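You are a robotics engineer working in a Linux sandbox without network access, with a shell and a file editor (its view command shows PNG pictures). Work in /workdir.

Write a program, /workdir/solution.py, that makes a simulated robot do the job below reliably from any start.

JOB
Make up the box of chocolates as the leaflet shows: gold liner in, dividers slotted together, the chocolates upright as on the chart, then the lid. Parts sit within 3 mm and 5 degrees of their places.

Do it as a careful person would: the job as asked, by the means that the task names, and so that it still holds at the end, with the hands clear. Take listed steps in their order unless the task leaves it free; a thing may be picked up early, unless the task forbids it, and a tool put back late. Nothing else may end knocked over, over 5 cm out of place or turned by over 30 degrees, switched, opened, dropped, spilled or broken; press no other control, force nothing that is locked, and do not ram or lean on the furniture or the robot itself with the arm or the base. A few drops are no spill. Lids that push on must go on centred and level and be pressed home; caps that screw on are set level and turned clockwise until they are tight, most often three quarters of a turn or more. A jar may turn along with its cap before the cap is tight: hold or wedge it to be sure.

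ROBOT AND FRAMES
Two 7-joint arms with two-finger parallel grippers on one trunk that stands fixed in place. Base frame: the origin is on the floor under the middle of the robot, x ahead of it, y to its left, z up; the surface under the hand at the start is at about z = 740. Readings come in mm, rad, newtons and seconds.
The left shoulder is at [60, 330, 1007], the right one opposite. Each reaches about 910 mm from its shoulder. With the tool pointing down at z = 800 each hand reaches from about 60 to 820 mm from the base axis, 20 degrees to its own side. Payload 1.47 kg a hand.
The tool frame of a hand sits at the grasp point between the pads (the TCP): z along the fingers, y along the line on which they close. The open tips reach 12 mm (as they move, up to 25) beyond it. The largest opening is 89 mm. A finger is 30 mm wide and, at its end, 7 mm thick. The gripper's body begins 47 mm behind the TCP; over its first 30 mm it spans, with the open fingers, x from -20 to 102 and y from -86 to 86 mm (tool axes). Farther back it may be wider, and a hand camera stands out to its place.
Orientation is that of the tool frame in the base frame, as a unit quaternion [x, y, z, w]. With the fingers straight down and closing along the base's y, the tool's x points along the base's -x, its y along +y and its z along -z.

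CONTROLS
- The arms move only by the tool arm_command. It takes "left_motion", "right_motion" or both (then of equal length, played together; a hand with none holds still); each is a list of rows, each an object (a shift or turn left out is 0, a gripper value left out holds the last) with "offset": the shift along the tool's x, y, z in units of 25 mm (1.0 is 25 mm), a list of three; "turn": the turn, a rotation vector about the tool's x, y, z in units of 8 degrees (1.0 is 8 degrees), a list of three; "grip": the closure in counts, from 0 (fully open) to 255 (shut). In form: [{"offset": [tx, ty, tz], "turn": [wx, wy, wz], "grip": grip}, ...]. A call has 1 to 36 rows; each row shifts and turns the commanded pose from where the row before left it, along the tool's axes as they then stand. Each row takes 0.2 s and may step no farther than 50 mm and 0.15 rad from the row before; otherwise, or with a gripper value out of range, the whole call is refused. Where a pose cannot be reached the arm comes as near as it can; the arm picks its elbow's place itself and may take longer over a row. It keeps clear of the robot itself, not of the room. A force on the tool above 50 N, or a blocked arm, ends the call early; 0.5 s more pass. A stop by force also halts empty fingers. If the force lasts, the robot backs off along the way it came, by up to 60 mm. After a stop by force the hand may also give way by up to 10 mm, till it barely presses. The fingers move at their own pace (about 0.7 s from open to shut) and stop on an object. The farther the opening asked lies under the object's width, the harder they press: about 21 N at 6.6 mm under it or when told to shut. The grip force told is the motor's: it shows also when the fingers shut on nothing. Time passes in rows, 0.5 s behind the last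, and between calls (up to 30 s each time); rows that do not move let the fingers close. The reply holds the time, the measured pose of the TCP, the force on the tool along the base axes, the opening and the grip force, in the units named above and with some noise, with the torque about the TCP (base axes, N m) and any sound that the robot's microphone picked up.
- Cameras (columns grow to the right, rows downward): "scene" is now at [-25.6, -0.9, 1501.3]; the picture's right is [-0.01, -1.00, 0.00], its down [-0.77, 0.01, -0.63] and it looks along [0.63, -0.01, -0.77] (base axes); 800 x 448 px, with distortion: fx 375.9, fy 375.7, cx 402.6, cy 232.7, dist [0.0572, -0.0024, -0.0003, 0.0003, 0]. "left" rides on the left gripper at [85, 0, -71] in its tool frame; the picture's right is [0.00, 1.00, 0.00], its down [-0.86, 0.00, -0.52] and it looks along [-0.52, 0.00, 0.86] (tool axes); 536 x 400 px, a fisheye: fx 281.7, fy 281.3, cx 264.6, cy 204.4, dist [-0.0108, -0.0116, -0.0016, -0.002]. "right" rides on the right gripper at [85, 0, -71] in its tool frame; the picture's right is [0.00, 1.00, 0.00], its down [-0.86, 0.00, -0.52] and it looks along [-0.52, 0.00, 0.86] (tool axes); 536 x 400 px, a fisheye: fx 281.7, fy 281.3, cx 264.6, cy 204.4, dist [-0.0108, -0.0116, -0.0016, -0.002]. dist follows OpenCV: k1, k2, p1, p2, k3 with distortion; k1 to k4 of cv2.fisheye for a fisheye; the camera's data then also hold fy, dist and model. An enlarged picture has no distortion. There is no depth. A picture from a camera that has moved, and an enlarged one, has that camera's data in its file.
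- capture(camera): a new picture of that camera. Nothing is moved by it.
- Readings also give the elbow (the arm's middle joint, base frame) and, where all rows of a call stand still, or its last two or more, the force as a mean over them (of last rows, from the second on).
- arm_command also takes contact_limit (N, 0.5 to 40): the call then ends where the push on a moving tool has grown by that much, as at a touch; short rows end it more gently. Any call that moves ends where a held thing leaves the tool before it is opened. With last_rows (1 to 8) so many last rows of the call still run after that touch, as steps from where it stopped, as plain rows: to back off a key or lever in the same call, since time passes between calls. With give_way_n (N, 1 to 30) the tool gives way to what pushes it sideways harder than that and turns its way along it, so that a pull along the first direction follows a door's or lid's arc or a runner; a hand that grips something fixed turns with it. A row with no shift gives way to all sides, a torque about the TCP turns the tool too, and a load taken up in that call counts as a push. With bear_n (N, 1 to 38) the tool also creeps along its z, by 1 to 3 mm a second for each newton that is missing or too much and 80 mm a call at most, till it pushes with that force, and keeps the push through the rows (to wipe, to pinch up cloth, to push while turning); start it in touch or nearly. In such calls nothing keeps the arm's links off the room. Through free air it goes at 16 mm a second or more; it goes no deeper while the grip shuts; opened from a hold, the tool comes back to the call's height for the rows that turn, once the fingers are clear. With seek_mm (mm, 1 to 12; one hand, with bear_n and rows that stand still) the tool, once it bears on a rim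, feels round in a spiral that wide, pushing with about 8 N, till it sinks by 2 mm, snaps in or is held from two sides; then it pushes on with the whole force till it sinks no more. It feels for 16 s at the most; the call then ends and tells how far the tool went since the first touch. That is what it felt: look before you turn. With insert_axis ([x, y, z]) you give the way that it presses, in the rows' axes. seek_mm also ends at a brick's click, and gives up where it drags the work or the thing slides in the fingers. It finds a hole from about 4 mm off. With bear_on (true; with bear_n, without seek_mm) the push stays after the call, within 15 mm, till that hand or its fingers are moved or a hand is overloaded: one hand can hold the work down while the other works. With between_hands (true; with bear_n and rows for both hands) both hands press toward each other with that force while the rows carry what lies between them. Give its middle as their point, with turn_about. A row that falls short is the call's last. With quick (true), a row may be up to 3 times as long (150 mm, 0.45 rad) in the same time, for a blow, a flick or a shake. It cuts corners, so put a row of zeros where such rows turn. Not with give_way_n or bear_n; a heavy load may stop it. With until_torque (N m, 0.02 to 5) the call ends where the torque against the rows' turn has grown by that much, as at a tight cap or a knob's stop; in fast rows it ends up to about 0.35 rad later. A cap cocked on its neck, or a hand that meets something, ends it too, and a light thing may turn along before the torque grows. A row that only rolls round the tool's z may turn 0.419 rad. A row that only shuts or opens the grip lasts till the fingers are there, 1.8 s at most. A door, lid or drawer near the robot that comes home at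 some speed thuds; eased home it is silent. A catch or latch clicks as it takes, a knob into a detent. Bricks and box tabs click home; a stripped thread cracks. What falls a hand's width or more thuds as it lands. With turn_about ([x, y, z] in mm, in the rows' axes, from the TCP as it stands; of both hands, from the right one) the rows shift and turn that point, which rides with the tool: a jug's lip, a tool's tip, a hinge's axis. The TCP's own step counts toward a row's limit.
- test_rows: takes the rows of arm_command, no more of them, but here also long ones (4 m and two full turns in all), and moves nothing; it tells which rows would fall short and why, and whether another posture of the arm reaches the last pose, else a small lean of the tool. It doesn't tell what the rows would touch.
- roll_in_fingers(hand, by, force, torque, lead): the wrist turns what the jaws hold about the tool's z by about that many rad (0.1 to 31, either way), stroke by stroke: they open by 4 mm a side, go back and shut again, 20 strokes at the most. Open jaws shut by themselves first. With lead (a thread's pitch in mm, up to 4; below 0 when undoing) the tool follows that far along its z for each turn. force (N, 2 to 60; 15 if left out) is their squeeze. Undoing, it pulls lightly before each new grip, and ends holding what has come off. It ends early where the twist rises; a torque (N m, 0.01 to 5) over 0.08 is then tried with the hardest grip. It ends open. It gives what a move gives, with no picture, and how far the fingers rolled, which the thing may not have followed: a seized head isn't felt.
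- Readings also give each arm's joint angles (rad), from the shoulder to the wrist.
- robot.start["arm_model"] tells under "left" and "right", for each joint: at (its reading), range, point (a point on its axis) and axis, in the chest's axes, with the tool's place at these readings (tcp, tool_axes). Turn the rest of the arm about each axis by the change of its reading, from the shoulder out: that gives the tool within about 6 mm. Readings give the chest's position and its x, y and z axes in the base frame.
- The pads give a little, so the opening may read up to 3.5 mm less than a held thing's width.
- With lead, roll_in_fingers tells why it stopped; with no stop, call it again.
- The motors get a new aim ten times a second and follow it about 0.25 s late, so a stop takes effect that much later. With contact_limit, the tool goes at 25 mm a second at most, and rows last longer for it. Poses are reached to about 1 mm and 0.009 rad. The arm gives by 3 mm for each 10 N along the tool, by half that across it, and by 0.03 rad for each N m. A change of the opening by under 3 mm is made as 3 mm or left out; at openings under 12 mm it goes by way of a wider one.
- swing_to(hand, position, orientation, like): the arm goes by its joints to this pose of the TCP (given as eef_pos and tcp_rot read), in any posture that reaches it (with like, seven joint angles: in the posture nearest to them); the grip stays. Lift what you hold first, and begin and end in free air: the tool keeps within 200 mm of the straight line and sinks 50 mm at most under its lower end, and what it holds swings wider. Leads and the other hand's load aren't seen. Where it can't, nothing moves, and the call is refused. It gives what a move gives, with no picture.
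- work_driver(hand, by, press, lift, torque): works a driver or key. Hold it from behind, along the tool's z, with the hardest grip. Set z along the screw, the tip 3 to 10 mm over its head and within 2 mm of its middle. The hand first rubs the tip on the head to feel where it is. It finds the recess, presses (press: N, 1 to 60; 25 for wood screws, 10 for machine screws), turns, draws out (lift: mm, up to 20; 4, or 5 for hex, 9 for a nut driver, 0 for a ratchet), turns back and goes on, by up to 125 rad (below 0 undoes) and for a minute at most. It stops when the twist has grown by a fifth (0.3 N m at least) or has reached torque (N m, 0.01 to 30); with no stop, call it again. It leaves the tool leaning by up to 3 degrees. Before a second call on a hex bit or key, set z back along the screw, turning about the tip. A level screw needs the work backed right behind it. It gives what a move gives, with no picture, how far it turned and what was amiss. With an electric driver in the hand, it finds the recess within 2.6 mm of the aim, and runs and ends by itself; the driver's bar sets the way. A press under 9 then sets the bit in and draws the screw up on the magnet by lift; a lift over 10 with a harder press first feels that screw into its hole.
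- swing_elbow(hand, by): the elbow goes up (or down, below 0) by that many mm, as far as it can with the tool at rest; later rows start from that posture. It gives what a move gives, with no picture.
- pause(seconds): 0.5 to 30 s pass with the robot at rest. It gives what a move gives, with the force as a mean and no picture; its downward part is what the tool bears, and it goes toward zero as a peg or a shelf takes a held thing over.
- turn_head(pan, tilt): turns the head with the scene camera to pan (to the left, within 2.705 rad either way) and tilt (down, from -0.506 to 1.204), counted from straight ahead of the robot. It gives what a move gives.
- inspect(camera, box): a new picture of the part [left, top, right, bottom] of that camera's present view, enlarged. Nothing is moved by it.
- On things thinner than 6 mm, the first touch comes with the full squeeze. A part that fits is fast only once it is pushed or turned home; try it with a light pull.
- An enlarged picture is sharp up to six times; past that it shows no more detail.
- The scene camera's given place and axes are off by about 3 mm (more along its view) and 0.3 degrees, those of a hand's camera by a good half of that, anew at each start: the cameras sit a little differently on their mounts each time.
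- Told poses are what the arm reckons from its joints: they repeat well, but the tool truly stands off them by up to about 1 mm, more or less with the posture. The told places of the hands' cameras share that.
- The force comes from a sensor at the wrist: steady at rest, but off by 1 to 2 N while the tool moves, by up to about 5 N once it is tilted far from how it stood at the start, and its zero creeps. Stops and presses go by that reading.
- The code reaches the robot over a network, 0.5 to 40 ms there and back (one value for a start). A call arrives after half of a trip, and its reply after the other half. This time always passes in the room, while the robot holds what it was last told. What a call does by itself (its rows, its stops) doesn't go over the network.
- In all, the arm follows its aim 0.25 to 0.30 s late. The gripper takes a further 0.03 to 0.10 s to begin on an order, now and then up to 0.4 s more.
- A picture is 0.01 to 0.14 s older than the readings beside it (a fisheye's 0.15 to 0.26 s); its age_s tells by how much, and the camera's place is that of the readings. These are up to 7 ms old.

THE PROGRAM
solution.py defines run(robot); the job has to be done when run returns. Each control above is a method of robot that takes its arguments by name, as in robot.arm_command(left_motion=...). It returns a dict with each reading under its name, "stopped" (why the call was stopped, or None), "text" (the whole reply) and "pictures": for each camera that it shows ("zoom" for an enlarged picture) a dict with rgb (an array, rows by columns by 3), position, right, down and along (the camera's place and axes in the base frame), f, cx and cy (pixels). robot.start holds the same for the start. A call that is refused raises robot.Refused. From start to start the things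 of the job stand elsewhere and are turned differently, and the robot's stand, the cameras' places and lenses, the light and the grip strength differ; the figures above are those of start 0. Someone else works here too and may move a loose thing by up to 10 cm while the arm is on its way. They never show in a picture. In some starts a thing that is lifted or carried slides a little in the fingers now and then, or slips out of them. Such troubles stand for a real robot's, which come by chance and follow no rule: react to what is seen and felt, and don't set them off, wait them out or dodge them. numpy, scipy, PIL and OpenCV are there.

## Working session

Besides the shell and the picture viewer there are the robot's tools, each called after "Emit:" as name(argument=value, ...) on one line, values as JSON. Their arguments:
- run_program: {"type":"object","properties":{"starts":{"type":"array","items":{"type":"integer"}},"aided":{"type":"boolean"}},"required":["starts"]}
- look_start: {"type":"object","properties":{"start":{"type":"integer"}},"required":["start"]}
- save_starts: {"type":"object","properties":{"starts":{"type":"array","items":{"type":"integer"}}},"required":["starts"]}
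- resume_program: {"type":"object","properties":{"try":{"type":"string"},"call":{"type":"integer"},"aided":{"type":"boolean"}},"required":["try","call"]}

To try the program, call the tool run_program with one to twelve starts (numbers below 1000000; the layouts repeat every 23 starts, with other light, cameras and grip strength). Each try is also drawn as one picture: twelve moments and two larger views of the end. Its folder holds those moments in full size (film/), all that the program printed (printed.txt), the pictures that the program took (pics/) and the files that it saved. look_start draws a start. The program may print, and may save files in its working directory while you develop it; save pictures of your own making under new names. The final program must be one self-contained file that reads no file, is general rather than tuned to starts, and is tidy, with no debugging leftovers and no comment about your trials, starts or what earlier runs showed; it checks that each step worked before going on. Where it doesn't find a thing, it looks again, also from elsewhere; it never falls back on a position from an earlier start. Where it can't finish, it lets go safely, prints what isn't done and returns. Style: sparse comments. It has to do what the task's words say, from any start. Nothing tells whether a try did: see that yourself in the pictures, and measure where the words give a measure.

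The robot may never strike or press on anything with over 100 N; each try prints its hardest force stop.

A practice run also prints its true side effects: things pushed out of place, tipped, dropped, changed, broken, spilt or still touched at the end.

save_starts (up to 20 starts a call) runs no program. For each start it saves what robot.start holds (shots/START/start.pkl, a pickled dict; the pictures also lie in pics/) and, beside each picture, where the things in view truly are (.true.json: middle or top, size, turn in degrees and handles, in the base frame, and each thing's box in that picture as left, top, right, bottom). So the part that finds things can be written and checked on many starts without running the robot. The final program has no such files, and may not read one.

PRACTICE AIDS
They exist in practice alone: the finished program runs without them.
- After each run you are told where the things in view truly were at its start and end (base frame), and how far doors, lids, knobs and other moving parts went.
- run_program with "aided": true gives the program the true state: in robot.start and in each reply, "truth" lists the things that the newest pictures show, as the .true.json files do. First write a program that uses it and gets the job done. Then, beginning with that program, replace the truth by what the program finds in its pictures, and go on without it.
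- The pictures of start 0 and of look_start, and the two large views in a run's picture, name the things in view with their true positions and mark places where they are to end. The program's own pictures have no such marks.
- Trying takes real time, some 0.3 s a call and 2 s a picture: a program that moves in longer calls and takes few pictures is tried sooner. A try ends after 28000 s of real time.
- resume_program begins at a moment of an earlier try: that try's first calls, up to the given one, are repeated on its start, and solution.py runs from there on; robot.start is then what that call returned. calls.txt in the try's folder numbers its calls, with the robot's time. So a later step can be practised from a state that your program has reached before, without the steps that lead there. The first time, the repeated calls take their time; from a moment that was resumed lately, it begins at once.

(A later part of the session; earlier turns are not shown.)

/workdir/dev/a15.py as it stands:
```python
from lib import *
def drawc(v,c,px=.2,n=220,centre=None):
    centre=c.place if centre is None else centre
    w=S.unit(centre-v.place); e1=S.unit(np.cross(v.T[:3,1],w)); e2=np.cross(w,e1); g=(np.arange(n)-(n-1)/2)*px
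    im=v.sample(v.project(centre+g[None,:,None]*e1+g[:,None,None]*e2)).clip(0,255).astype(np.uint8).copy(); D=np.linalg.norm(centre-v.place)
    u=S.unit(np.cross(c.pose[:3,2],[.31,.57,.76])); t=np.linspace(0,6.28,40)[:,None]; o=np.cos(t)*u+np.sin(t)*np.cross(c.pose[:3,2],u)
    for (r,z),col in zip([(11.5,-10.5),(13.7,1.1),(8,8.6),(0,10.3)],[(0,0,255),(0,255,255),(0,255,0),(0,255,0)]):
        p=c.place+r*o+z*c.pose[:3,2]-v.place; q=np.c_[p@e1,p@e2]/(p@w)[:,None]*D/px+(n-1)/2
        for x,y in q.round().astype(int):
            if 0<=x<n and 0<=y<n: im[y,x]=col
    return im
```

```bash
cd /workdir && cat src/a_geom.py src/b_fit.py src/b_parts.py
```

```text
"""Makes up the box of chocolates: liner, dividers, chocolates as on the chart, lid."""
import contextlib
import functools

import cv2
import numpy as np
from scipy import ndimage, optimize
from scipy.spatial.transform import Rotation

HANDS = ('left', 'right')
X, Y, Z = np.eye(3)
RANDOM = np.random.default_rng(1)


class Trouble(Exception):
    """A step that did not come off."""


# ---------------------------------------------------------------- geometry

def unit(v):
    v = np.asarray(v, float)
    return v / np.maximum(np.linalg.norm(v, axis=-1, keepdims=True), 1e-12)


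def pose(p=(0, 0, 0), turn=(0, 0, 0)):
    """A 4 x 4 pose from a place and a rotation vector or matrix."""
    T = np.eye(4)
    turn = np.array(turn, float)
    T[:3, :3] = turn if turn.ndim == 2 else cv2.Rodrigues(turn)[0]
    T[:3, 3] = p
    return T


def inv(T):
    return np.linalg.inv(T)


def apply(T, points):
    return np.asarray(points, float) @ T[:3, :3].T + T[:3, 3]


def shifted(T, by):
    return pose(by) @ T


def turned(T, turn, about):
    return pose(about, turn) @ pose(-np.asarray(about, float)) @ T


def rotvec(T):
    return Rotation.from_matrix(T[:3, :3]).as_rotvec()


def gap(A, B):
    """Distance (mm) and angle (rad) between two poses."""
    return np.linalg.norm(A[:3, 3] - B[:3, 3]), np.linalg.norm(rotvec(inv(A) @ B))


def yaw_of(T):
    return np.arctan2(T[1, 0], T[0, 0])


def angle(a, b):
    return np.arccos(np.clip(unit(a) @ unit(b), -1, 1))


def heading(yaw):
    return np.array([np.cos(yaw), np.sin(yaw), 0.0])


def corners(lo, hi):
    return np.array([[x, y, z] for x in (lo[0], hi[0]) for y in (lo[1], hi[1]) for z in (lo[2], hi[2])], float)


HALF_TURN = pose(turn=np.pi * Z)
DOWN = pose(turn=np.pi * Y)


# ---------------------------------------------------------------- shapes

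class Shape:
    """Blocks (low and high corner) that make up a thing, and the edges that show on it."""

    def __init__(self, blocks, edges=(), colour=None, piece=12.0):
        self.blocks = np.array(blocks, float)
        self.lo, self.hi = self.blocks[:, 0].min(0), self.blocks[:, 1].max(0)
        self.corners = corners(self.lo, self.hi)
        self.edges, self.colour = np.array(edges, float).reshape(-1, 2, 3), colour
        points = []
        for a, b in self.edges:
            count = max(1, round(np.linalg.norm(b - a) / piece))
            points += [a + np.outer((i + np.linspace(0.14, 0.86, 8)) / count, b - a) for i in range(count)]
        self.points = np.array(points)

    def hit(self, T, origin, rays, grow=0.0):
        """How far along each ray the thing begins."""
        o = apply(inv(T), origin)
        d = (rays @ T[:3, :3])[..., None, :]
        d = np.where(abs(d) < 1e-9, 1e-9, d)
        a, b = (self.blocks[:, 0] - grow - o) / d, (self.blocks[:, 1] + grow - o) / d
        near, far = np.minimum(a, b).max(-1), np.maximum(a, b).min(-1)
        return np.where((near < far) & (near > 0), near, np.inf).min(-1)

    def distance(self, T, points):
        p = apply(inv(T), points)[..., None, :]
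        d = np.maximum(self.blocks[:, 0] - p, p - self.blocks[:, 1])
        return (np.linalg.norm(np.maximum(d, 0), axis=-1) + np.minimum(d.max(-1), 0)).min(-1)


def ring(a, b, z):
    c = [(-a, -b, z), (a, -b, z), (a, b, z), (-a, b, z)]
    return [(c[i], c[(i + 1) % 4]) for i in range(4)]


def tray(length, width, height, wall, floor):
    a, b = length / 2, width / 2
    blocks = [((-a, -b, 0), (a, b, floor)),
              ((-a, -b, 0), (a, wall - b, height)), ((-a, b - wall, 0), (a, b, height)),
              ((-a, -b, 0), (wall - a, b, height)), ((a - wall, -b, 0), (a, b, height))]
    return blocks, (ring(a, b, height) + ring(a - wall, b - wall, height)
                    + ring(a, b, 0) + ring(a - wall, b - wall, floor))


def slab(lo, hi):
    c = corners(lo, hi)
    return [(lo, hi)], [(c[i], c[i | k]) for i in range(8) for k in (1, 2, 4) if not i & k]


def skin(blocks, spacing):
    """Points on the faces of blocks."""
    points = []
    for lo, hi in np.array(blocks, float):
        grid = np.stack(np.meshgrid(*[np.linspace(a, b, int((b - a) / spacing) + 2) for a, b in zip(lo, hi)]), -1)
        points.append(grid[((grid == lo) | (grid == hi)).any(-1)])
    return np.vstack(points)


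def tip_reach(opening):
    """How far the finger tips lie beyond the TCP."""
    return np.sqrt(55 ** 2 - (opening / 2 - 9.2) ** 2) - 29.5


def gripper(opening):
    w, t = opening / 2, tip_reach(opening)
    blocks = [((-22, -52 - w / 2, -80), (22, 52 + w / 2, -43)), ((-40, -46, -150), (40, 46, -66))]
    for s in (-1, 1):
        for x, y0, y1, z0, z1 in ((16, w, w + 7, t - 45, t), (14, w, w + 13, t - 45, t - 17),
                                  (18, w + 2, w + 20, t - 60, t - 42), (18, w / 2 + 2, w / 2 + 32, -60, t - 52)):
            blocks.append(((-x, min(s * y0, s * y1), z0), (x, max(s * y0, s * y1), z1)))
    return Shape(blocks)


@functools.cache
def hand_points(opening):
    """Points all over the hand, with its camera and wrist; all but the fingers are drawn a little large."""
    w = opening / 2
    body = [((-25, -62 - 0.6 * w, -82), (25, 62 + 0.6 * w, -40)), ((20, -36, -115), (107, 36, -44)),
            ((-46, -50, -290), (46, 50, -66))]
    return np.vstack([skin(gripper(opening).blocks[2:], 4.0), skin(body, 8.0)])


def finger_tips(opening):
    """The fingers' ends with the edges that make their outline in the hand's camera."""
    w, t = opening / 2, tip_reach(opening)
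    blocks, edges = [], []
    for s in (-1, 1):
        for x0, x1, y0, y1, z in ((-14.6, 15, w, w + 2, t - 2.7), (-15, 15.8, w + 2, w + 7, t - 3.8)):
            blocks.append(((x0, min(s * y0, s * y1), t - 45), (x1, max(s * y0, s * y1), z)))
        edges += [((12, s * w, t - 2.7), (-12, s * w, t - 2.7)), ((-14.6, s * w, t - 5.7), (-14.6, s * w, t - 35)),
                  ((15.8, s * (w + 7), t - 5), (15.8, s * (w + 7), t - 16)),
                  ((15.8, s * (w + 2.8), t - 3.8), (15.8, s * (w + 6.4), t - 3.8))]
    return Shape(blocks, edges, colour=(-0.33, -0.33, -0.33), piece=5.0)


# ---------------------------------------------------------------- pictures

def lens(cam, local):
    """Pixels of points given in the camera's axes, with the lens's distortion."""
    x, y, z = np.moveaxis(local, -1, 0)
    k = cam['dist']
    if cam['model'] == 'fisheye':
        r = np.maximum(np.hypot(x, y), 1e-9)
        t = np.arctan2(r, z)
        g = t * (1 + k[0] * t ** 2 + k[1] * t ** 4 + k[2] * t ** 6 + k[3] * t ** 8) / r
    else:
        r2 = (x * x + y * y) / z ** 2
        g = (1 + k[0] * r2 + k[1] * r2 ** 2) / z
    return np.stack([cam['f'] * g * x + cam['cx'], cam['fy'] * g * y + cam['cy']], -1)


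def camera_pose(cam):
    u, _, v = np.linalg.svd(np.stack([cam['right'], cam['down'], cam['along']], 1))
    return pose(cam['position'], u @ v)


class View:
    """An enlarged (undistorted) picture; screens are the shapes and poses of what the hand has before it."""

    def __init__(self, picture, T, screens=()):
        self.rgb = picture['rgb'].astype(np.float32)
        self.f, self.centre = picture['f'], np.array([picture['cx'], picture['cy']])
        self.size = np.array(self.rgb.shape[1::-1])
        self.T, self.screens = T, screens

    @property
    def place(self):
        return self.T[:3, 3]

    def move(self, change):
        self.T = change @ self.T

    def local(self, points):
        return (np.asarray(points, float) - self.place) @ self.T[:3, :3]

    def project(self, points):
        p = self.local(points)
        return self.f * p[..., :2] / np.maximum(p[..., 2:], 1.0) + self.centre

    def rays(self, uv):
        d = (np.asarray(uv, float) - self.centre) / self.f
        return np.concatenate([d, np.ones_like(d[..., :1])], -1) @ self.T[:3, :3].T

    def at_height(self, uv, z):
        d = self.rays(uv)
        return self.place + d * (z - self.place[2]) / d[..., 2:]

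    def inside(self, uv, margin=3):
        return ((uv > margin) & (uv < self.size - 1 - margin)).all(-1)

    def hidden(self, points, grow=2.0):
        covered = np.zeros(np.shape(points)[:-1], bool)
        for shape, T in self.screens:
            covered |= shape.hit(T, self.place, points - self.place, grow) < 1
        return covered

    def sample(self, uv, image=None):
        image = self.rgb if image is None else image
        grid = np.asarray(uv, np.float32).reshape(-1, uv.shape[-2], 2)
        out = cv2.remap(image, grid, None, cv2.INTER_LINEAR, borderMode=cv2.BORDER_REPLICATE)
        return out.reshape(uv.shape[:-1] + image.shape[2:])


def tint(rgb, colour):
    """How strongly a colour tends to that of a material; the light's colour only adds a constant."""
    return np.log(rgb + 12) @ np.array(colour, np.float32)


# ---------------------------------------------------------------- fitting a shape's edges to pictures

class Edges:
    """The contrast across each visible piece of a shape's edges, and how a change of pose moves the piece."""

    def __init__(self, view, shape, T, pivot, others, reach):
        points = apply(T, shape.points)
        uv = view.project(points)
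        rays = points - view.place
        seen = view.inside(uv) & (shape.hit(T, view.place, rays, -0.12) > 0.999) & ~view.hidden(points, 1.0 + reach / 3)
        for other, place, margin in others:
            seen &= other.hit(place, view.place, rays, margin) > 0.999
        run = uv[:, -1] - uv[:, 0]
        keep = (seen.sum(1) >= 5) & (np.linalg.norm(run, axis=1) > 2)
        self.count = int(keep.sum())
        if not self.count:
            return
        uv, seen = uv[keep], seen[keep]
        normal = unit(run[keep] @ [[0, 1], [-1, 0]])
        mid = (points[keep] * seen[..., None]).sum(1) / seen.sum(1)[:, None]
        self.uv = view.project(mid)
        slope = np.stack([((view.project(mid + 0.01 * d) - self.uv) * normal).sum(1) for d in pivot[:3, :3].T], 1) / 0.01
        self.scale = np.linalg.norm(slope, axis=1)
        slope /= self.scale[:, None]
        self.jacobian = np.hstack([slope, np.cross(apply(inv(pivot), mid), slope)])
        self.step = reach / 30
        offsets = np.arange(-30, 31) * self.step
        across = uv[:, :, None] + (self.scale[:, None] * offsets)[:, None, :, None] * normal[:, None, None]
        pixel = 1 / np.median(self.scale)
        blur = max(0.6, 0.7 * self.step / pixel)
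        profile = view.sample(across, cv2.GaussianBlur(view.rgb, (0, 0), blur))
        profile = (profile * seen[..., None, None]).sum(1) / seen.sum(1)[:, None, None]
        width = 2.5 * np.hypot(blur, 0.7) / (self.scale[:, None] * self.step)
        self.contrast = np.linalg.norm(np.gradient(profile, axis=1), axis=2) * width / (profile.mean((1, 2))[:, None] + 30)
        sides = [np.isfinite(shape.hit(T, view.place, view.rays(self.uv + s * normal * self.scale[:, None])))
                 for s in (-0.3, 0.3)]
        outline = sides[1].astype(int) - sides[0]
        rise = np.gradient(tint(profile, shape.colour), axis=1) * width * outline[:, None]
        self.score = self.contrast / (self.contrast + 0.2) + (1 + 2 * (reach > 7)) * rise / (abs(rise) + 0.3)

    def nearest(self, spread):
        """Offset (mm) and strength of the picture's edge beside each piece."""
        c = self.contrast
        peak = (c[:, 1:-1] > c[:, :-2]) & (c[:, 1:-1] >= c[:, 2:])
        weight = peak * c[:, 1:-1] * np.exp(-0.5 * (np.arange(-29, 30) * self.step / spread) ** 2)
        i, rows = weight.argmax(1) + 1, np.arange(self.count)
        a, b, d = c[rows, i - 1], c[rows, i], c[rows, i + 1]
        offset = (i - 30 + np.clip(0.5 * (a - d) / np.minimum(a - 2 * b + d, -1e-9), -1, 1)) * self.step
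        return offset, np.where(weight.max(1) > 0, b / (b + 0.15), 0)


def search(found, spread, size, count=1200):
    """The change of pose that scores best, from ever tighter samples round the best so far."""
    score, jacobian = np.vstack([e.score for e in found]), np.vstack([e.jacobian for e in found])
    step, rows = found[0].step, np.arange(len(score))
    tries = RANDOM.normal(size=(2 * count, 6)) * spread * 1.2
    for width, keep in ((0.45, 80), (0.3, 50), (0.2, 25), (0.12, 10), (0.07, 1)):
        width *= size
        soft = ndimage.grey_dilation(score, structure=-0.3 * (np.arange(-8, 9)[None] * step / width) ** 2)
        at = np.clip(tries @ jacobian.T / step + 30, 0, 59.999)
        low = at.astype(int)
        value = (soft[rows, low] * (1 + low - at) + soft[rows, low + 1] * (at - low)).sum(1)
        best = tries[np.argsort(0.25 * ((tries / spread) ** 2).sum(1) - value)[:keep]]
        shape = np.linalg.cholesky(np.linalg.inv(jacobian.T @ jacobian / len(rows) / width ** 2 * 6 + np.diag(spread ** -2)))
        tries = np.vstack([best, RANDOM.choice(best, count) + RANDOM.normal(size=(count, 6)) * RANDOM.random((count, 1)) @ shape.T])
    return best[0]


def fit(views, shape, start, spread, others=(), pivot=None):
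    """Fits a shape's pose. spread: how unsure its place (mm) and turn (rad) are, in its own frame or the pivot's.
    Returns the pose and the share of its edges that the pictures bear out."""
    first = pivot = start if pivot is None else pivot
    offset = inv(pivot) @ start
    loose = spread = np.array(spread, float)
    levers = np.append(np.ones(3), [np.linalg.norm(np.cross(apply(offset, shape.corners), d), axis=1).max() for d in (X, Y, Z)])

    def edges(reach):
        found = [Edges(view, shape, pivot @ offset, pivot, others, reach) for view in views]
        return [e for e in found if e.count]

    while True:
        size = (loose * levers).max()
        found = edges(max(3.5 * size, 2.0))
        if sum(e.count for e in found) < 4:
            return start, 0.0
        change = search(found, loose, size)
        pivot = pivot @ pose(change[:3], change[3:])
        if size < 0.6:
            break
        loose = np.minimum(loose, 0.42 * size / levers)
    for near in (0.45, 0.3, 0.3):
        found = edges(1.5)
        if not found:
            return start, 0.0
        jacobian = np.vstack([e.jacobian for e in found])
        noise = np.concatenate([np.maximum(0.12, 0.4 / e.scale) for e in found])
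        aside, strength = np.hstack([e.nearest(np.maximum(near, 1 / np.median(e.scale))) for e in found])
        moved = inv(first) @ pivot
        moved = np.concatenate([moved[:3, 3], rotvec(moved)])
        change = np.zeros(6)
        for _ in range(5):
            miss = (aside - jacobian @ change) / noise
            weight = strength / (1 + miss ** 2 / 2) ** 2 / noise ** 2 / 2
            change = np.linalg.solve((jacobian.T * weight) @ jacobian + np.diag(spread ** -2),
                                     jacobian.T @ (weight * aside) - moved / spread ** 2)
        pivot = pivot @ pose(change[:3], change[3:])
    return pivot @ offset, float(np.mean((abs(miss) < 3) & (strength > 0.3)))


def sure_fit(views, shape, start, spread, others=(), pivot=None):
    """The same, tried again from farther afield as long as the result is doubtful."""
    T, quality = fit(views, shape, start, spread, others, pivot)
    for wider in (2, 3, 3, 5):
        if quality < 0.92:
            again = fit(views, shape, start, np.multiply(spread, wider), others, pivot)[0]
            again = fit(views, shape, again, spread, others, None if pivot is None else again @ inv(start) @ pivot)
            T, quality = again if again[1] > quality + 0.03 else (T, quality)
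    return T, quality


# ---------------------------------------------------------------- the parts

RED, GOLD, PINK, WHITE, WOOD = (1, -1, 0), (-1, 1.25, -0.25), (0.6, -1, 0.4), (-0.5, 0, 0.5), (1.2, 0.5, -1.7)
OVER = pose(18 * Z, np.pi * X)


def divider(length, slots, colour, flip=False):
    """A strip with slots in its top or (flip) bottom edge. Its short edges count thrice: they alone place it lengthwise."""
    half = length / 2
    blocks, edges = [((-half, -1, 0), (half, 1, 9))], ring(half, 1, 0)
    edges += [((x, y, 0), (x, y, 18)) for x in (-half, half) for y in (-1, 1)]
    edges += [((x + side, y, 9), (x + side, y, 15)) for x in slots for side in (-1.5, 1.5) for y in (-1, 1)]
    for a, b in np.reshape([-half, *np.add.outer(slots, [-1.5, 1.5]).ravel(), half], (-1, 2)):
        blocks.append(((a, -1, 9), (b, 1, 15)))
        a, b = a + 1.5 * (a > -half), b - 1.5 * (b < half)
        blocks.append(((a, -1, 15), (b, 1, 18)))
        edges += [np.add(edge, (a + b) / 2 * X) for edge in ring((b - a) / 2, 1, 18)]
    edges += 2 * [(p, q) for p, q in edges if p[1] != q[1]]
    T = OVER if flip else np.eye(4)
    shape = Shape(np.sort(apply(T, blocks), 1), apply(T, edges), colour)
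    shape.slots = apply(T, [(x, 0, z) for x in slots for z in (12, 14, 16)])
    return shape


def liner():
    blocks, edges = tray(170, 128, 20.7, 1.72, 2.1)
    for x in (-80.8, 80.8):
        for y in (-23.5, -18.5, 18.5, 23.5):
            blocks.append(((x - 2.5, y - 1, 0), (x + 2.5, y + 1, 18)))
            edges += [np.add(edge, (x, y, 0)) for edge in ring(2.5, 1, 18)]
    return Shape(blocks, edges, GOLD)


def lid():
    blocks, edges = slab((-89, -68, 0), (89, 68, 21))
    for s in (-1, 1):
        for side in (-7, 7):
            edges += [((s * 35, side, 21.1), (s * 88, side, 21.1)), ((side, s * 12, 21.1), (side, s * 67, 21.1))]
    return Shape(blocks + [((-31, -9.5, 21), (31, 9.5, 39))], edges, RED)


BOX, LINER, LID = Shape(*tray(178, 135.8, 13.8, 2.76, 3.6), RED), liner(), lid()
LONG, SHORT = divider(165, (-42, 0, 42), WHITE), divider(123, (-21, 21), PINK, True)
BOARD = Shape(*slab((-170, -430, 0), (170, 430, 8)), WOOD, piece=24)
RACK, LEAFLET = Shape([((-46, -52, -5), (46, 112, 7))]), Shape([((0, -218, 0), (8, 218, 303))])
CHART = Shape([((-93, -67, -2), (93, 67, 0))])
SWEET = Shape([((-a, -b, -10.5), (a, b, 11.5)) for a, b in ((13.5, 6), (11, 11), (6, 13.5))])

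TABLE, CELL = 740.0, 2.0
MAP = np.stack(np.meshgrid(np.arange(200, 1100, CELL), np.arange(-660, 660, CELL), [756.0], indexing='ij'), -1)[:, :, 0]


def cells(points):
    index = np.rint((np.asarray(points)[..., :2] - MAP[0, 0, :2]) / CELL).astype(int)
    return tuple(np.moveaxis(np.clip(index, 0, np.array(MAP.shape[:2]) - 1), -1, 0))


class Thing:
    def __init__(self, shape, T, name=''):
        self.shape, self.pose, self.name = shape, T, name

    @property
    def place(self):
        return self.pose[:3, 3]

    @property
    def middle(self):
        return apply(self.pose, (self.shape.lo + self.shape.hi) / 2)

    @property
    def tilt(self):
        return angle(self.pose[:3, 2], Z)

    def outline(self, grow=0.0):
        return apply(self.pose, corners(self.shape.lo - grow, self.shape.hi + grow))

    def top(self):
        """A map of the thing's height."""
        heights = np.zeros(MAP.shape[:2])
        i, j = cells(self.outline(1.0))
        part = np.s_[i.min():i.max() + 1, j.min():j.max() + 1]
        sky = self.place + 1e6 * Z
        heights[part] = np.maximum(sky[2] - 0.3 - self.shape.hit(self.pose, sky, unit(MAP[part] - sky), 0.3), 0)
        return heights


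def fit_strip(views, shape, line, others):
    """Fits a divider that stands, leans or lies near the x axis of `line`, and tells its long edges apart by the slots."""
    fits = []
    for roll, rise in 10 * [(0, 9), (np.pi / 2, 1), (0.8, 7), (-0.8, 7)]:
        T = line @ pose(RANDOM.normal(size=3) * [4, 7, 4] + rise * Z, roll * X)
        T = fit(views, shape, T @ pose(-9 * Z), [5, 4, 4, 0.3, 0.05, 0.05], others, T)[0]
        fits.append(fit(views, shape, T, [3, 1, 1, 0.1, 0.01, 0.01], others, T @ pose(9 * Z)))

    def slotted(T):
        contrast = 0.0
        for view in views:
            points = apply(T, shape.slots + 5 * X * [[[-1]], [[0]], [[1]]])
            left, slot, right = np.log(view.sample(view.project(points)) + 12)
            seen = view.inside(view.project(points[1])) & ~view.hidden(points[1])
            contrast += seen @ np.minimum(*[np.linalg.norm(slot - side, axis=1) for side in (left, right)])
        return contrast

    T = max(fits, key=lambda result: result[1])[0]
    T = max((T, T @ OVER), key=slotted)
    return fit(views, shape, T, [2, 0.5, 0.5, 0.05, 0.005, 0.005], others, T @ pose(9 * Z))
```

```bash
cd /workdir && cat dev/hook.py; cat dev/e21.py; cat dev/lg.sh; grep -n "lowered\|TROUBLE\|stopped" runs/032_start113/log.txt | cut -c1-200 | tail -60
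```

```text
# ======== dev hooks
import sys, pickle, time, json, glob, os, traceback
np.set_printoptions(precision=2, suppress=True, linewidth=220)
NOW = {'t': 0, 'n': 0, 'fits': []}
_read = Arm.read
def _r(self, reply):
    _read(self, reply); self.reply = reply; NOW['t'] = reply['time_s']
    if reply.get('stopped'): log('   stop', self.side, reply['stopped'][:110], self.tool[:3, 3], 'F', self.force, 'w', self.opening)
Arm.read = _r
def log(*a):
    print('%5.0f' % NOW['t'], *[show(x) if isinstance(x, np.ndarray) and x.shape == (4, 4) else round(float(x), 2) if isinstance(x, (float, np.floating)) else x for x in a])
def keep(name, obj):
    pickle.dump(obj, open(name + '.pkl', 'wb'))
def vdump(v):
    return dict(rgb=v.rgb.astype(np.uint8), f=v.f, centre=v.centre, T=v.T, screens=[(s.blocks, p) for s, p in v.screens])
def show(T):
    return '%s %s' % (np.round(T[:3, 3], 2), np.round(np.degrees(rotvec(T)), 2))
def sname(shape):
    return next((k for k, v in globals().items() if v is shape), None)
def truth():
    layout = int(os.getcwd().split('start')[-1].split('_')[0].split('/')[0]) % 23
    seen = {}
    for f in glob.glob(f'/workdir/shots/{layout}/pics/*.true.json'):
        for t in json.load(open(f))['things']: seen[(t['name'], tuple(t['centre']))] = t
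    return [seen[k] for k in sorted(seen)]
_fit, _fitc = sure_fit, fit_chocolate
def dump(**k):
    NOW['n'] += 1
    os.makedirs('fits', exist_ok=True)
    for v in k['views']:
        v['rgb'] = cv2.imencode('.jpg', v['rgb'], [cv2.IMWRITE_JPEG_QUALITY, 97, cv2.IMWRITE_JPEG_SAMPLING_FACTOR, cv2.IMWRITE_JPEG_SAMPLING_FACTOR_444])[1]
    keep('fits/%d' % NOW['n'], k)
    return '#%d' % NOW['n']
def sure_fit(views, shape, T, spread, others=(), pivot=None):
    r = _fit(views, shape, T, spread, others, pivot)
    who = sys._getframe(1).f_code.co_name
    if sname(shape) and who not in ('find', 'find_board'):
        n = dump(views=[vdump(v) for v in views], shape=sname(shape), T=T, spread=spread, pivot=pivot, others=[(sname(s) or s.blocks, p, m) for s, p, m in others], result=r)
        log('   fit', n, who, sname(shape), inv(T) @ r[0] if pivot is None else inv(pivot) @ r[0] @ inv(T) @ pivot, 'q', r[1])
    return r
def fit_chocolate(views, centre, spread, axis=None, lean=0.2, count=700):
    r = _fitc(views, centre, spread, axis, lean, count)
    who = sys._getframe(1).f_code.co_name
    if who not in ('find_chocolates', 'scan', '<listcomp>') and not (who == 'take_stock' and NOW.get('stock') is views):
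        NOW['stock'] = views
        n = dump(views=[vdump(v) for v in views], shape='SWEET', T=np.array(centre), spread=spread, axis=axis, lean=lean, result=(r.pose, r.quality))
        log('   fit', n, who, r.kind, r.place, r.place - centre, 'tilt %.0f' % np.degrees(r.tilt), 'q', r.quality)
    return r
Job.note = lambda self, *a: log(' ', *a)
def wrap(cls, name, after=None):
    f = getattr(cls, name)
    def g(self, *a, **k):
        if after is None: log(name, *[x.name for x in a if isinstance(x, Thing)], *[x.place for x in a if isinstance(x, Thing) and x.pose is not None])
        r = f(self, *a, **k)
        if after: after(self, r, *a)
        return r
    setattr(cls, name, g)
_strip = fit_strip
def fit_strip(views, shape, line, others):
    t0 = time.time(); r = _strip(views, shape, line, others)
    log('   fit', dump(views=[vdump(v) for v in views], shape=sname(shape), line=line, truth=NOW.get('truth'), others=[(sname(s) or s.blocks, p, m) for s, p, m in others], result=r), 'strip', '%.0f s' % (time.time() - t0))
    return r
for _n in ('hand_over', 'lay_flat', 'lift_out', 'take_stock', 'search', 'look_elsewhere', 'station_box', 'fit_liner', 'fit_divider', 'pack_chocolate', 'set_aside', 'fit_lid'): wrap(Job, _n)
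wrap(Job, 'look_round', lambda s, r, *a: log('look_round', len(s.sweets), 'box', s.box.pose, 'board', s.board))
wrap(Job, 'pick', lambda s, g, *a: log('  picked', g.arm.side, 'w', g.arm.opening, 'N', g.arm.squeeze, 'split', g.arm.split(g.tool)[3:], 'stretch %.0f' % g.arm.stretch(g.tool), 'turn', g.turn))
def _kept(s, r, *a):
    NOW['sv'] = NOW.get('sv', 0) + 1
    keep('survey%d' % NOW['sv'], dict(views=[vdump(v) for v in s.survey.views], board=s.board, before=s.before and ([vdump(v) for v in s.before[0].views], sname(s.before[1].shape), s.before[1].pose), things=[(t.name, t.pose, t in s.packed) for t in s.things]))
wrap(Job, 'look_round', _kept)
_trim = Arm.trim
def trim(self, goal, *a, **k):
    t = NOW['t']; r = _trim(self, goal, *a, **k)
    if NOW['t'] - t > 5 or not r: log('   trim', r, '%.0fs' % (NOW['t'] - t), goal[:3, 3] - self.tool[:3, 3], 1000 * rotvec(goal @ inv(self.tool)))
    return r
Arm.trim = trim
_raise = Arm.raise_elbow
def raise_elbow(self, sway):
    e, t, T = self.elbow, NOW['t'], self.tool; _raise(self, sway)
    if NOW['t'] > t: log('   elbow', self.side, e, self.elbow, '%.1fs' % (NOW['t'] - t), gap(T, self.tool)[0], self.reply[self.side + '_joint angles'])
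Arm.raise_elbow = raise_elbow
_scan = Job.scan
def scan(self, views, middle, reach):
    t0 = time.time(); before = list(self.sweets); _scan(self, views, middle, reach)
    log('   scan %.0f s' % (time.time() - t0), [(s.kind, s.place.round(), round(np.degrees(s.tilt)), round(float(s.quality), 1)) for s in self.sweets if s not in before])
Job.scan = scan
_look = Arm.look
def look(self, points):
    before = self.tool; r = _look(self, points)
    if NOW.get('v'): log('      look', inv(before) @ r[0].tool, inv(before) @ r[-1].tool, len(r))
    return r
Arm.look = look
_run = run
def run(robot):
    sys.stdout = open('log.txt', 'w', buffering=1)
    inspect = robot.inspect
    def looked(**k):
        r = inspect(**k); NOW['truth'] = r.get('truth'); return r
    robot.inspect = looked
    t0 = time.time()
    try:
        _run(robot)
    except Exception:
        traceback.print_exc(file=sys.stdout)
    log('end, real %.0f s' % (time.time() - t0))

import random
R = random.Random(int(os.getcwd().split('start')[-1].split('_')[0]))
_lower = Job.lower
DROP = {'left': 0}
def lower(self, arm, seat, hover, near, level):
    if arm.load in self.dividers and DROP['left']:
        DROP['left'] -= 1
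        goal = self.easier(arm, self.base.pose @ seat) @ pose((hover + 36) * Z) @ inv(arm.hold)
        rows = arm.rows([lifted(arm.tool, arm.tool[2, 3] + 15), goal], 30.0)
        k = R.choice([0, 2, R.randrange(len(rows)), R.randrange(len(rows)), R.randrange(len(rows)), R.randrange(len(rows))])
        log('DROP at row', k, 'of', len(rows))
        if k == 0: arm.grip(8)
        else:
            rows[k]['grip'] = 200
            arm.play(rows[:k + 3] + [row()] * 3)
    return _lower(self, arm, seat, hover, near, level)
Job.lower = lower
_seek = Job.seek
def seek(self, divider):
    try: _seek(self, divider)
    finally:
        t = NOW.get('truth'); t = t if isinstance(t, list) else (t or {}).get('things', [])
        log('  TRUE', [(x['centre'], x.get('turn_deg', x.get('turn'))) for x in t if x['name'] == divider.name and all(d is divider or d.pose is None or np.linalg.norm(d.middle - x['centre']) > 7 for d in self.dividers)])
Job.seek = seek
def work(self):
    self.begin()
    self.attempt(self.station_box)
    self.attempt(self.fit_liner)
    for divider, seat in zip(self.dividers, DIVIDER_SEATS):
        DROP['left'] = 1
        try: self.attempt(self.fit_divider, divider, seat)
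        except Trouble:
            log('GAVE UP'); break
    for arm in self.arms: self.put_down(arm)
Job.work = work
#!/bin/bash
# lg.sh RUNDIR-prefix [from-pattern] : log without fits
for d in /workdir/runs/$1*; do echo "== $d"; sed -n "/${2:-.}/,\$p" $d/log.txt | grep -v "^ *File\|^    [ ~^]*$\|${3:-fit #}" | sed 's/stopped in row \([0-9]*\) ([a-z]* hand): the force on the tool changed by as much as was asked; the commanded[^[]*/touch \1 /' | cut -c1-170; done
114:  467    stop left stopped in row 6 (left hand): the force on the tool changed by as much as was asked; the commanded pose now li [432.2  10.  792.5] F [ 0.2 -0.4  0.3] w 2.1
115:  467   lowered [-1.07 -1.13 16.91] [-0.06 -0.38  0.02]
121:  484    stop left stopped in row 5 (left hand): the force on the tool changed by as much as was asked; the commanded pose now li [432.1  12.5 793. ] F [ 0.3 -0.4  0.6] w 2.1
122:  484   lowered [ 0.88 -0.91 17.47] [-0.02  0.18  0.07]
128:  497    stop left stopped in row 7 (left hand): the force on the tool changed by as much as was asked; the commanded pose now li [431.    9.9 792.8] F [ 0.2 -0.1  0.4] w 2.1
129:  497   lowered [-1.05  0.43 16.34] [ 0.2  -0.06  0.06]
130:  498   TROUBLE the long divider doesn't go home
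139:  537    stop left stopped in row 8 (left hand): the force on the tool changed by as much as was asked; the commanded pose now li [431.4   5.3 791.3] F [ 0.4 -0.4  0.2] w 2.1
140:  537   lowered [ 0.42  0.09 14.37] [ 0.27 -0.02  0.05]
145:  546    stop left stopped in row 4 (left hand): the force on the tool changed by as much as was asked; the commanded pose now li [431.4   7.5 791.8] F [ 0.3 -0.2  0.1] w 2.1
146:  546   lowered [-0.27 -0.15 18.99] [0.02 0.42 0.03]
152:  559    stop left stopped in row 5 (left hand): the force on the tool changed by as much as was asked; the commanded pose now li [430.3  11.5 792.1] F [ 0.1 -0.2  0.1] w 2.1
153:  559   lowered [ 0.46  0.98 18.22] [-0.2  -0.1   0.08]
159:  571    stop left stopped in row 5 (left hand): the force on the tool changed by as much as was asked; the commanded pose now li [431.9  10.9 792.1] F [ 0.  -0.1  0.2] w 2.1
160:  571   lowered [-1.17 -0.75 18.34] [-0.11 -0.15  0.06]
165:  582    stop left stopped in row 5 (left hand): the force on the tool changed by as much as was asked; the commanded pose now li [432.1  13.6 791.8] F [ 0.3 -0.2  0.1] w 2.1
166:  582   lowered [ 1.17 -0.79 17.92] [0.08 0.21 0.03]
171:  592    stop left stopped in row 4 (left hand): the force on the tool changed by as much as was asked; the commanded pose now li [430.4  11.5 792. ] F [ 0.  -0.3 -0.1] w 2.1
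172:  592   lowered [-1.14  0.84 18.53] [0.15 0.05 0.04]
173:  593   TROUBLE the long divider doesn't go home
182:  625    stop left stopped in row 5 (left hand): the force on the tool changed by as much as was asked; the commanded pose now li [431.5  11.8 791.8] F [-0.1 -0.3  0.2] w 2.1
183:  625   lowered [-0.25 -0.2  17.59] [ 0.01 -0.    0.03]
189:  642    stop left stopped in row 5 (left hand): the force on the tool changed by as much as was asked; the commanded pose now li [431.6  10.4 791.8] F [-0.1 -0.2  0.1] w 2.1
190:  642   lowered [-0.46 -0.23 17.25] [ 0.06 -0.14 -0.07]
195:  654    stop left stopped in row 6 (left hand): the force on the tool changed by as much as was asked; the commanded pose now li [430.1  12.5 791.8] F [-0.3 -0.3  0. ] w 2.1
196:  654   lowered [ 0.7   1.11 17.32] [ 0.13 -0.18  0.03]
201:  664    stop left stopped in row 6 (left hand): the force on the tool changed by as much as was asked; the commanded pose now li [432.6  11.6 791.1] F [-0.1 -0.6 -0.1] w 2.1
202:  664   lowered [-0.32 -1.29 15.99] [-0.1  0.3 -0. ]
208:  682    stop left stopped in row 7 (left hand): the force on the tool changed by as much as was asked; the commanded pose now li [432.3  12.9 791.3] F [-0.2 -0.2  0.2] w 2.1
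209:  682   lowered [ 0.87 -1.01 16.83] [ 0.14  0.35 -0.  ]
215:  695    stop left stopped in row 6 (left hand): the force on the tool changed by as much as was asked; the commanded pose now li [430.3  11.5 791.4] F [-0.3 -0.1 -0.2] w 2.1
216:  695   lowered [-0.75  0.78 17.36] [-0.19  0.4  -0.03]
217:  696   TROUBLE the long divider doesn't go home
225:  724    stop left stopped in row 5 (left hand): the force on the tool changed by as much as was asked; the commanded pose now li [431.7  12.  791.8] F [-0.3  0.   0.1] w 2.1
226:  724   lowered [-0.11 -0.26 17.96] [0.11 0.05 0.  ]
232:  741    stop left stopped in row 5 (left hand): the force on the tool changed by as much as was asked; the commanded pose now li [431.5  11.7 792. ] F [-0.5 -0.3  0.1] w 2.1
233:  741   lowered [-0.23 -0.24 17.62] [-0.16 -0.12 -0.05]
239:  754    stop left stopped in row 6 (left hand): the force on the tool changed by as much as was asked; the commanded pose now li [430.   14.2 791.7] F [-0.3 -0.2  0.3] w 2.1
240:  754   lowered [ 1.67  1.19 17.7 ] [0.1  0.26 0.22]
246:  768    stop left stopped in row 4 (left hand): the force on the tool changed by as much as was asked; the commanded pose now li [432.2  11.7 792.3] F [-0.4  0.1 -0.2] w 2.1
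247:  768   lowered [-0.8  -1.07 18.92] [-0.14 -0.1   0.04]
253:  782    stop left stopped in row 5 (left hand): the force on the tool changed by as much as was asked; the commanded pose now li [432.6  13.1 791.5] F [-0.2  0.   0.1] w 2.1
254:  782   lowered [ 0.53 -1.25 18.12] [ 0.03  0.24 -0.05]
260:  796    stop left stopped in row 11 (left hand): the force on the tool changed by as much as was asked; the commanded pose now l [430.7   7.6 792.3] F [-0.5 -0.2  0.3] w 2.1
261:  796   lowered [-1.01  0.26 11.05] [-0.    0.4  -0.05]
262:  797   TROUBLE the long divider doesn't go home
271:  829    stop left stopped in row 9 (left hand): the force on the tool changed by as much as was asked; the commanded pose now li [431.4   9.7 791.3] F [-0.6 -0.5  0.5] w 2.1
272:  829   lowered [ 0.1  -0.07 12.38] [-0.07 -0.16  0.  ]
278:  860    stop left stopped in row 9 (left hand): the force on the tool changed by as much as was asked; the commanded pose now li [431.1   8.8 791. ] F [-0.8 -0.3  0.2] w 2.1
279:  860   lowered [-0.03  0.26 12.8 ] [ 0.08 -0.   -0.01]
285:  875    stop left stopped in row 8 (left hand): the force on the tool changed by as much as was asked; the commanded pose now li [430.6  11.6 791.1] F [-1.  -0.8  0. ] w 2.1
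286:  875   lowered [ 1.34  0.7  13.65] [ 0.13 -0.01  0.06]
291:  887    stop left stopped in row 10 (left hand): the force on the tool changed by as much as was asked; the commanded pose now l [432.7   9.5 791. ] F [-0.8 -0.5  0.5] w 2.1
292:  887   lowered [-0.76 -1.5  13.2 ] [-0.01  0.02  0.07]
298:  926    stop left stopped in row 8 (left hand): the force on the tool changed by as much as was asked; the commanded pose now li [432.6  11.8 791.3] F [-1.  -0.4  0.5] w 2.1
299:  926   lowered [ 0.71 -0.85 14.66] [0.3  0.14 0.12]
305:  946    stop left stopped in row 8 (left hand): the force on the tool changed by as much as was asked; the commanded pose now li [430.4   9.2 791. ] F [-0.7 -0.6  0.5] w 2.1
306:  946   lowered [-0.35  0.72 14.24] [-0.    0.13 -0.03]
307:  947   TROUBLE the long divider doesn't go home
309:  956    stop left stopped in row 26 (left hand): the force on the tool changed by as much as was asked; the commanded pose now l [374.1 185.1 782.2] F [-0.6 -0.7  0.5] w 2.1
```

```bash
cd /workdir && sed -n 55,140p runs/032_start113/log.txt | sed 's/stopped in row \([0-9]*\) ([a-z]* hand): the force on the tool changed by as much as was asked; the commanded[^[]*/touch \1 /' | cut -c1-190; cat dev/fv.py; cat dev/f2.py
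```

```text
  224    fit #24 locate LONG [-1.09 -0.71  0.5 ] [-0.12  0.1   0.26] q 0.98
  227    fit #25 locate LONG [-1.4  -0.29  0.26] [-0.42  0.1  -0.04] q 1.0
  227    fit #26 locate LONG [0.05 0.07 0.1 ] [ 0.23 -0.08  0.02] q 0.91
  238   picked right w 2.1 N 24.3 split [ 0.    0.01 -0.   -1.57] stretch 616 turn None
  238 DROP at row 8 of 29
  241   TROUBLE the long divider slipped in the fingers
  251    elbow right [-119. -449. 1213.] [-105.9 -387.  1248.1] 1.0s 0.33 [-2.988, 0.766, 2.51, 2.452, -0.431, 1.368, 0.428]
  251 look_round 12 box [451.65  -0.58 740.14] [ -0.05   0.1  -89.89] board [745.14 -69.6  740.  ] [-0.01  0.   -0.06]
  251 fit_divider long divider
  258    elbow right [-105.9 -387.  1248.1] [-100.9 -374.9 1253. ] 7.5s 0.17 [-3.046, 0.738, 2.548, 2.457, -0.396, 1.351, 0.391]
  266    fit #27 strip 20 s
  266   seek [ 673.35 -245.7   754.86] 136.02 0.71 -> [ 674.72 -232.51  760.53] [135.54  95.52] 0.8
  287    fit #28 strip 15 s
  287   seek [ 750.58 -330.9   753.01] -90.0 0.6 -> [ 761.18 -335.24  758.68] [-89.39  66.06] 0.66
  307    fit #29 strip 19 s
  307   seek [ 779.14 -330.9   760.  ] 90.0 0.45 -> [ 780.49 -333.48  762.87] [90.2  82.74] 0.83
  323    fit #30 strip 22 s
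  323   seek [436.44 -77.49 764.51] -0.01 0.27 -> [436.07 -87.22 756.19] [  0.02 156.85] 0.49
  323   TRUE [([676.0, -233.0, 756.0], None)]
  323   TROUBLE no hand can take the long divider
  346 look_round 12 box [451.65  -0.58 740.14] [ -0.05   0.1  -89.89] board [745.14 -69.6  740.  ] [-0.01  0.   -0.06]
  346 fit_divider long divider [ 771.57 -333.5   761.73]
  360    fit #31 strip 15 s
  360   seek [ 673.35 -245.7   754.86] 136.02 0.71 -> [ 675.05 -232.78  757.41] [135.39  94.66] 0.89
  360   TRUE [([676.0, -233.0, 756.0], None)]
  378    fit #32 locate LONG [ 0.14 -0.5   0.42] [-0.56 -0.04  0.03] q 1.0
  381    fit #33 locate LONG [-0.12  0.24  0.06] [-0.53  0.04 -0.  ] q 1.0
  381    fit #34 locate LONG [ 0.11 -0.4   0.01] [0.09 0.01 0.16] q 1.0
  389   picked right w 17.8 N 28.3 split [-0.05 -0.05  0.   -1.01] stretch 508 turn 0.0
  389 hand_over
  389    fit #35 see_load LONG [ 0.24 -0.01 -0.12] [-0.05  0.14  0.08] q 1.0
  400    fit #36 hand_over LONG [-0.02 -1.01  0.67] [ 0.03 -0.27  0.08] q 0.96
  400   hand over [-0.02 -1.01  0.67] [ 0.03 -0.27  0.08] 0.96 [ 0.85  0.   -0.   -0.48] [-0.78 -0.    0.    0.84]
  415    fit #37 see_base LINER [ 0.8  -0.54 -0.71] [-0.06 -0.07 -0.02] q 0.95
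  415    fit #38 see_load LONG [-0.01 -0.03 -0.08] [ 0.01  0.02 -0.01] q 0.97
  416    fit #39 see_base LINER [-0.32 -0.05  1.03] [-0.12 -0.01 -0.03] q 0.94
  416    fit #40 see_load LONG [ 2.98 -0.22 -5.78] [-0.01  0.37  0.15] q 0.95
  428    trim True 12s [0.   0.18 0.  ] [-1.31  3.65  0.31]
  430    stop left touch 8 [432.4   3.  791.1] F [ 0.3 -0.6  1.8] w 2.1
  430   lowered [-0.73 -0.39 15.6 ] [-0.21  0.09 -0.02]
  433    fit #41 see_base LINER [-0.01  0.32 -0.83] [-0.05 -0.02 -0.14] q 0.97
  433    fit #42 see_load LONG [ 1.86 -0.02  0.04] [-0.01  0.06 -0.01] q 0.97
  434    fit #43 see_base LINER [-0.09  0.21  0.72] [-0.07  0.05  0.05] q 0.98
  434    fit #44 see_load LONG [ 2.12  0.13 -2.81] [-0.02  0.54 -0.09] q 0.91
  440    trim True 5s [0.09 0.18 0.04] [ 4.38 -3.38 -0.26]
  441    stop left touch 4 [431.6   7.1 791.1] F [ 0.1 -0.2  0.6] w 2.1
  441   lowered [-0.5   0.07 18.49] [0.19 0.25 0.1 ]
  444    fit #45 see_base LINER [ 0.13 -0.31 -0.57] [-0.05 -0.02 -0.07] q 0.98
  444    fit #46 see_load LONG [ 0.72 -0.11 -2.33] [ 0.01  0.47 -0.01] q 0.86
  446    fit #47 see_base LINER [-0.07  0.19  0.48] [-0.07 -0.05 -0.05] q 0.94
  446    fit #48 see_load LONG [ 0.9   0.05 -0.23] [0.   0.04 0.02] q 0.86
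  454    trim True 8s [-0.01 -0.34 -0.1 ] [ 1.7  -1.07  0.61]
  455    stop left touch 3 [431.   10.3 791.4] F [ 0.1 -0.1  0.6] w 2.1
  455   lowered [ 1.16  0.66 21.42] [ 0.14  0.18 -0.03]
  457    fit #49 see_base LINER [-0.07 -0.13 -0.61] [-0.02  0.    0.04] q 0.93
  457    fit #50 see_load LONG [ 0.47 -0.01  0.1 ] [ 0.02 -0.02 -0.03] q 0.86
  460    fit #51 see_base LINER [0.36 0.59 0.26] [0.01 0.06 0.07] q 0.93
  460    fit #52 see_load LONG [ 1.12 -0.    5.74] [ 0.03 -1.12  0.03] q 0.87
  466    trim True 6s [-0.02  0.37 -0.18] [-3.88  1.1  -0.37]
  467    stop left touch 6 [432.2  10.  792.5] F [ 0.2 -0.4  0.3] w 2.1
  467   lowered [-1.07 -1.13 16.91] [-0.06 -0.38  0.02]
  470    fit #53 see_base LINER [ 0.   -0.86 -0.01] [-0.04 -0.04 -0.09] q 0.95
  470    fit #54 see_load LONG [-0.23  0.    0.3 ] [-0.   -0.06  0.  ] q 0.76
  472    fit #55 see_base LINER [0.07 0.77 0.23] [0.01 0.01 0.06] q 0.93
  472    fit #56 see_load LONG [ 0.44  0.03 -0.47] [-0.    0.1  -0.01] q 0.81
  482    trim True 10s [ 0.08 -0.28  0.36] [ 4.49  1.76 -1.1 ]
  484    stop left touch 5 [432.1  12.5 793. ] F [ 0.3 -0.4  0.6] w 2.1
  484   lowered [ 0.88 -0.91 17.47] [-0.02  0.18  0.07]
  487    fit #57 see_base LINER [-0.17 -0.79 -0.1 ] [-0.04 -0.02 -0.02] q 0.93
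  487    fit #58 see_load LONG [-0.64 -0.05  0.38] [-0.   -0.07 -0.02] q 0.76
  489    fit #59 see_base LINER [0.24 0.62 0.17] [-0.01 -0.07  0.01] q 0.94
  489    fit #60 see_load LONG [0.05 0.06 0.46] [-0.01 -0.09  0.03] q 0.85
  495    trim True 6s [-0.01  0.08 -0.35] [-1.06 -3.55 -1.06]
  497    stop left touch 7 [431.    9.9 792.8] F [ 0.2 -0.1  0.4] w 2.1
  497   lowered [-1.05  0.43 16.34] [ 0.2  -0.06  0.06]
  498   TROUBLE the long divider doesn't go home
  508 look_round 12 box [451.66   0.3  740.18] [  0.5   -0.18 -90.08] board [745.14 -69.6  740.  ] [-0.01  0.   -0.06]
  508 fit_divider long divider [309.96 527.4  968.4 ]
  508   picked left w 2.1 N 24.5 split [-0.78  0.01  0.    0.88] stretch 403 turn None
  519    fit #61 see_base LINER [ 0.33 -0.45 -0.45] [-0.01  0.07  0.12] q 0.94
  519    fit #62 see_load LONG [-1.57 -0.03 -0.27] [-0.    0.06 -0.01] q 0.73
  521    fit #63 see_base LINER [-0.6   0.43  0.61] [-0.02  0.01 -0.02] q 0.93
  521    fit #64 see_load LONG [-3.77  0.09  0.77] [-0.02  1.37 -0.08] q 0.92
  535    trim True 13s [ 0.09  0.08 -0.27] [-1.69 -3.25 -0.9 ]
  537    stop left touch 8 [431.4   5.3 791.3] F [ 0.4 -0.4  0.2] w 2.1
  537   lowered [ 0.42  0.09 14.37] [ 0.27 -0.02  0.05]
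# fv.py RUN n n n : overlay of logged fits
from a15 import *
def getfit(run,n):
    d=pickle.load(open(glob.glob(f'/workdir/runs/{run}*/fits/{n}.pkl')[0],'rb'))
    for v in d['views']: v['rgb']=cv2.imdecode(v['rgb'],1)
    d['views']=[vload(v) for v in d['views']]
    d['others']=[(getattr(S,s) if isinstance(s,str) else S.Shape(s),p,m) for s,p,m in d.get('others',[])]
    return d
if __name__=='__main__':
    ims=[]; big=False
    for n in sys.argv[2:]:
        d=getfit(sys.argv[1],n); T=d['result'][0]
        for v in d['views']:
            if d['shape']=='SWEET': im=drawc(v,S.Chocolate(T[:3,3],T[:3,2]),.25,240)
            else: im=overlay(S,v,[(getattr(S,d['shape']),T)],1,d['others']); big=True
            cv2.putText(im,n,(3,15),0,.5,(0,255,255),1); ims.append(im)
    sheet(ims,min(len(ims),3 if big else 6),'/workdir/dev/m1.png')
from fv import *
ims=[]
for a in sys.argv[1:]:
    run,n=a.split(':'); d=getfit(run,n); T=d['result'][0]
    ims+=[overlay(S,v,[(getattr(S,d['shape']),T)],1.5,d['others']) for v in d['views']]
sheet(ims,2,'/workdir/dev/m1.png')
```

```bash
cd /workdir/dev && python3 f2.py 032_start113:38 032_start113:40 032_start113:44 032_start113:52 && python3 -c "
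from PIL import Image; print(Image.open('m1.png').size)"
```

```text
(1608, 4824)
```

View /workdir/dev/m1.png

```text
read_image /workdir/dev/m1.png failed: ret.returncode=1, ret.stderr=b'convert: the picture is 1608x4824 pixels; each side may be at most 4096\n'
```

```bash
cd /workdir/dev && python3 f2.py 032_start113:38 032_start113:40 && python3 -c "
from PIL import Image; i=Image.open('m1.png'); print(i.size); i.resize((i.size[0]*2//3,i.size[1]*2//3)).save('m2.png')"
```

```text
(1608, 1608)
```

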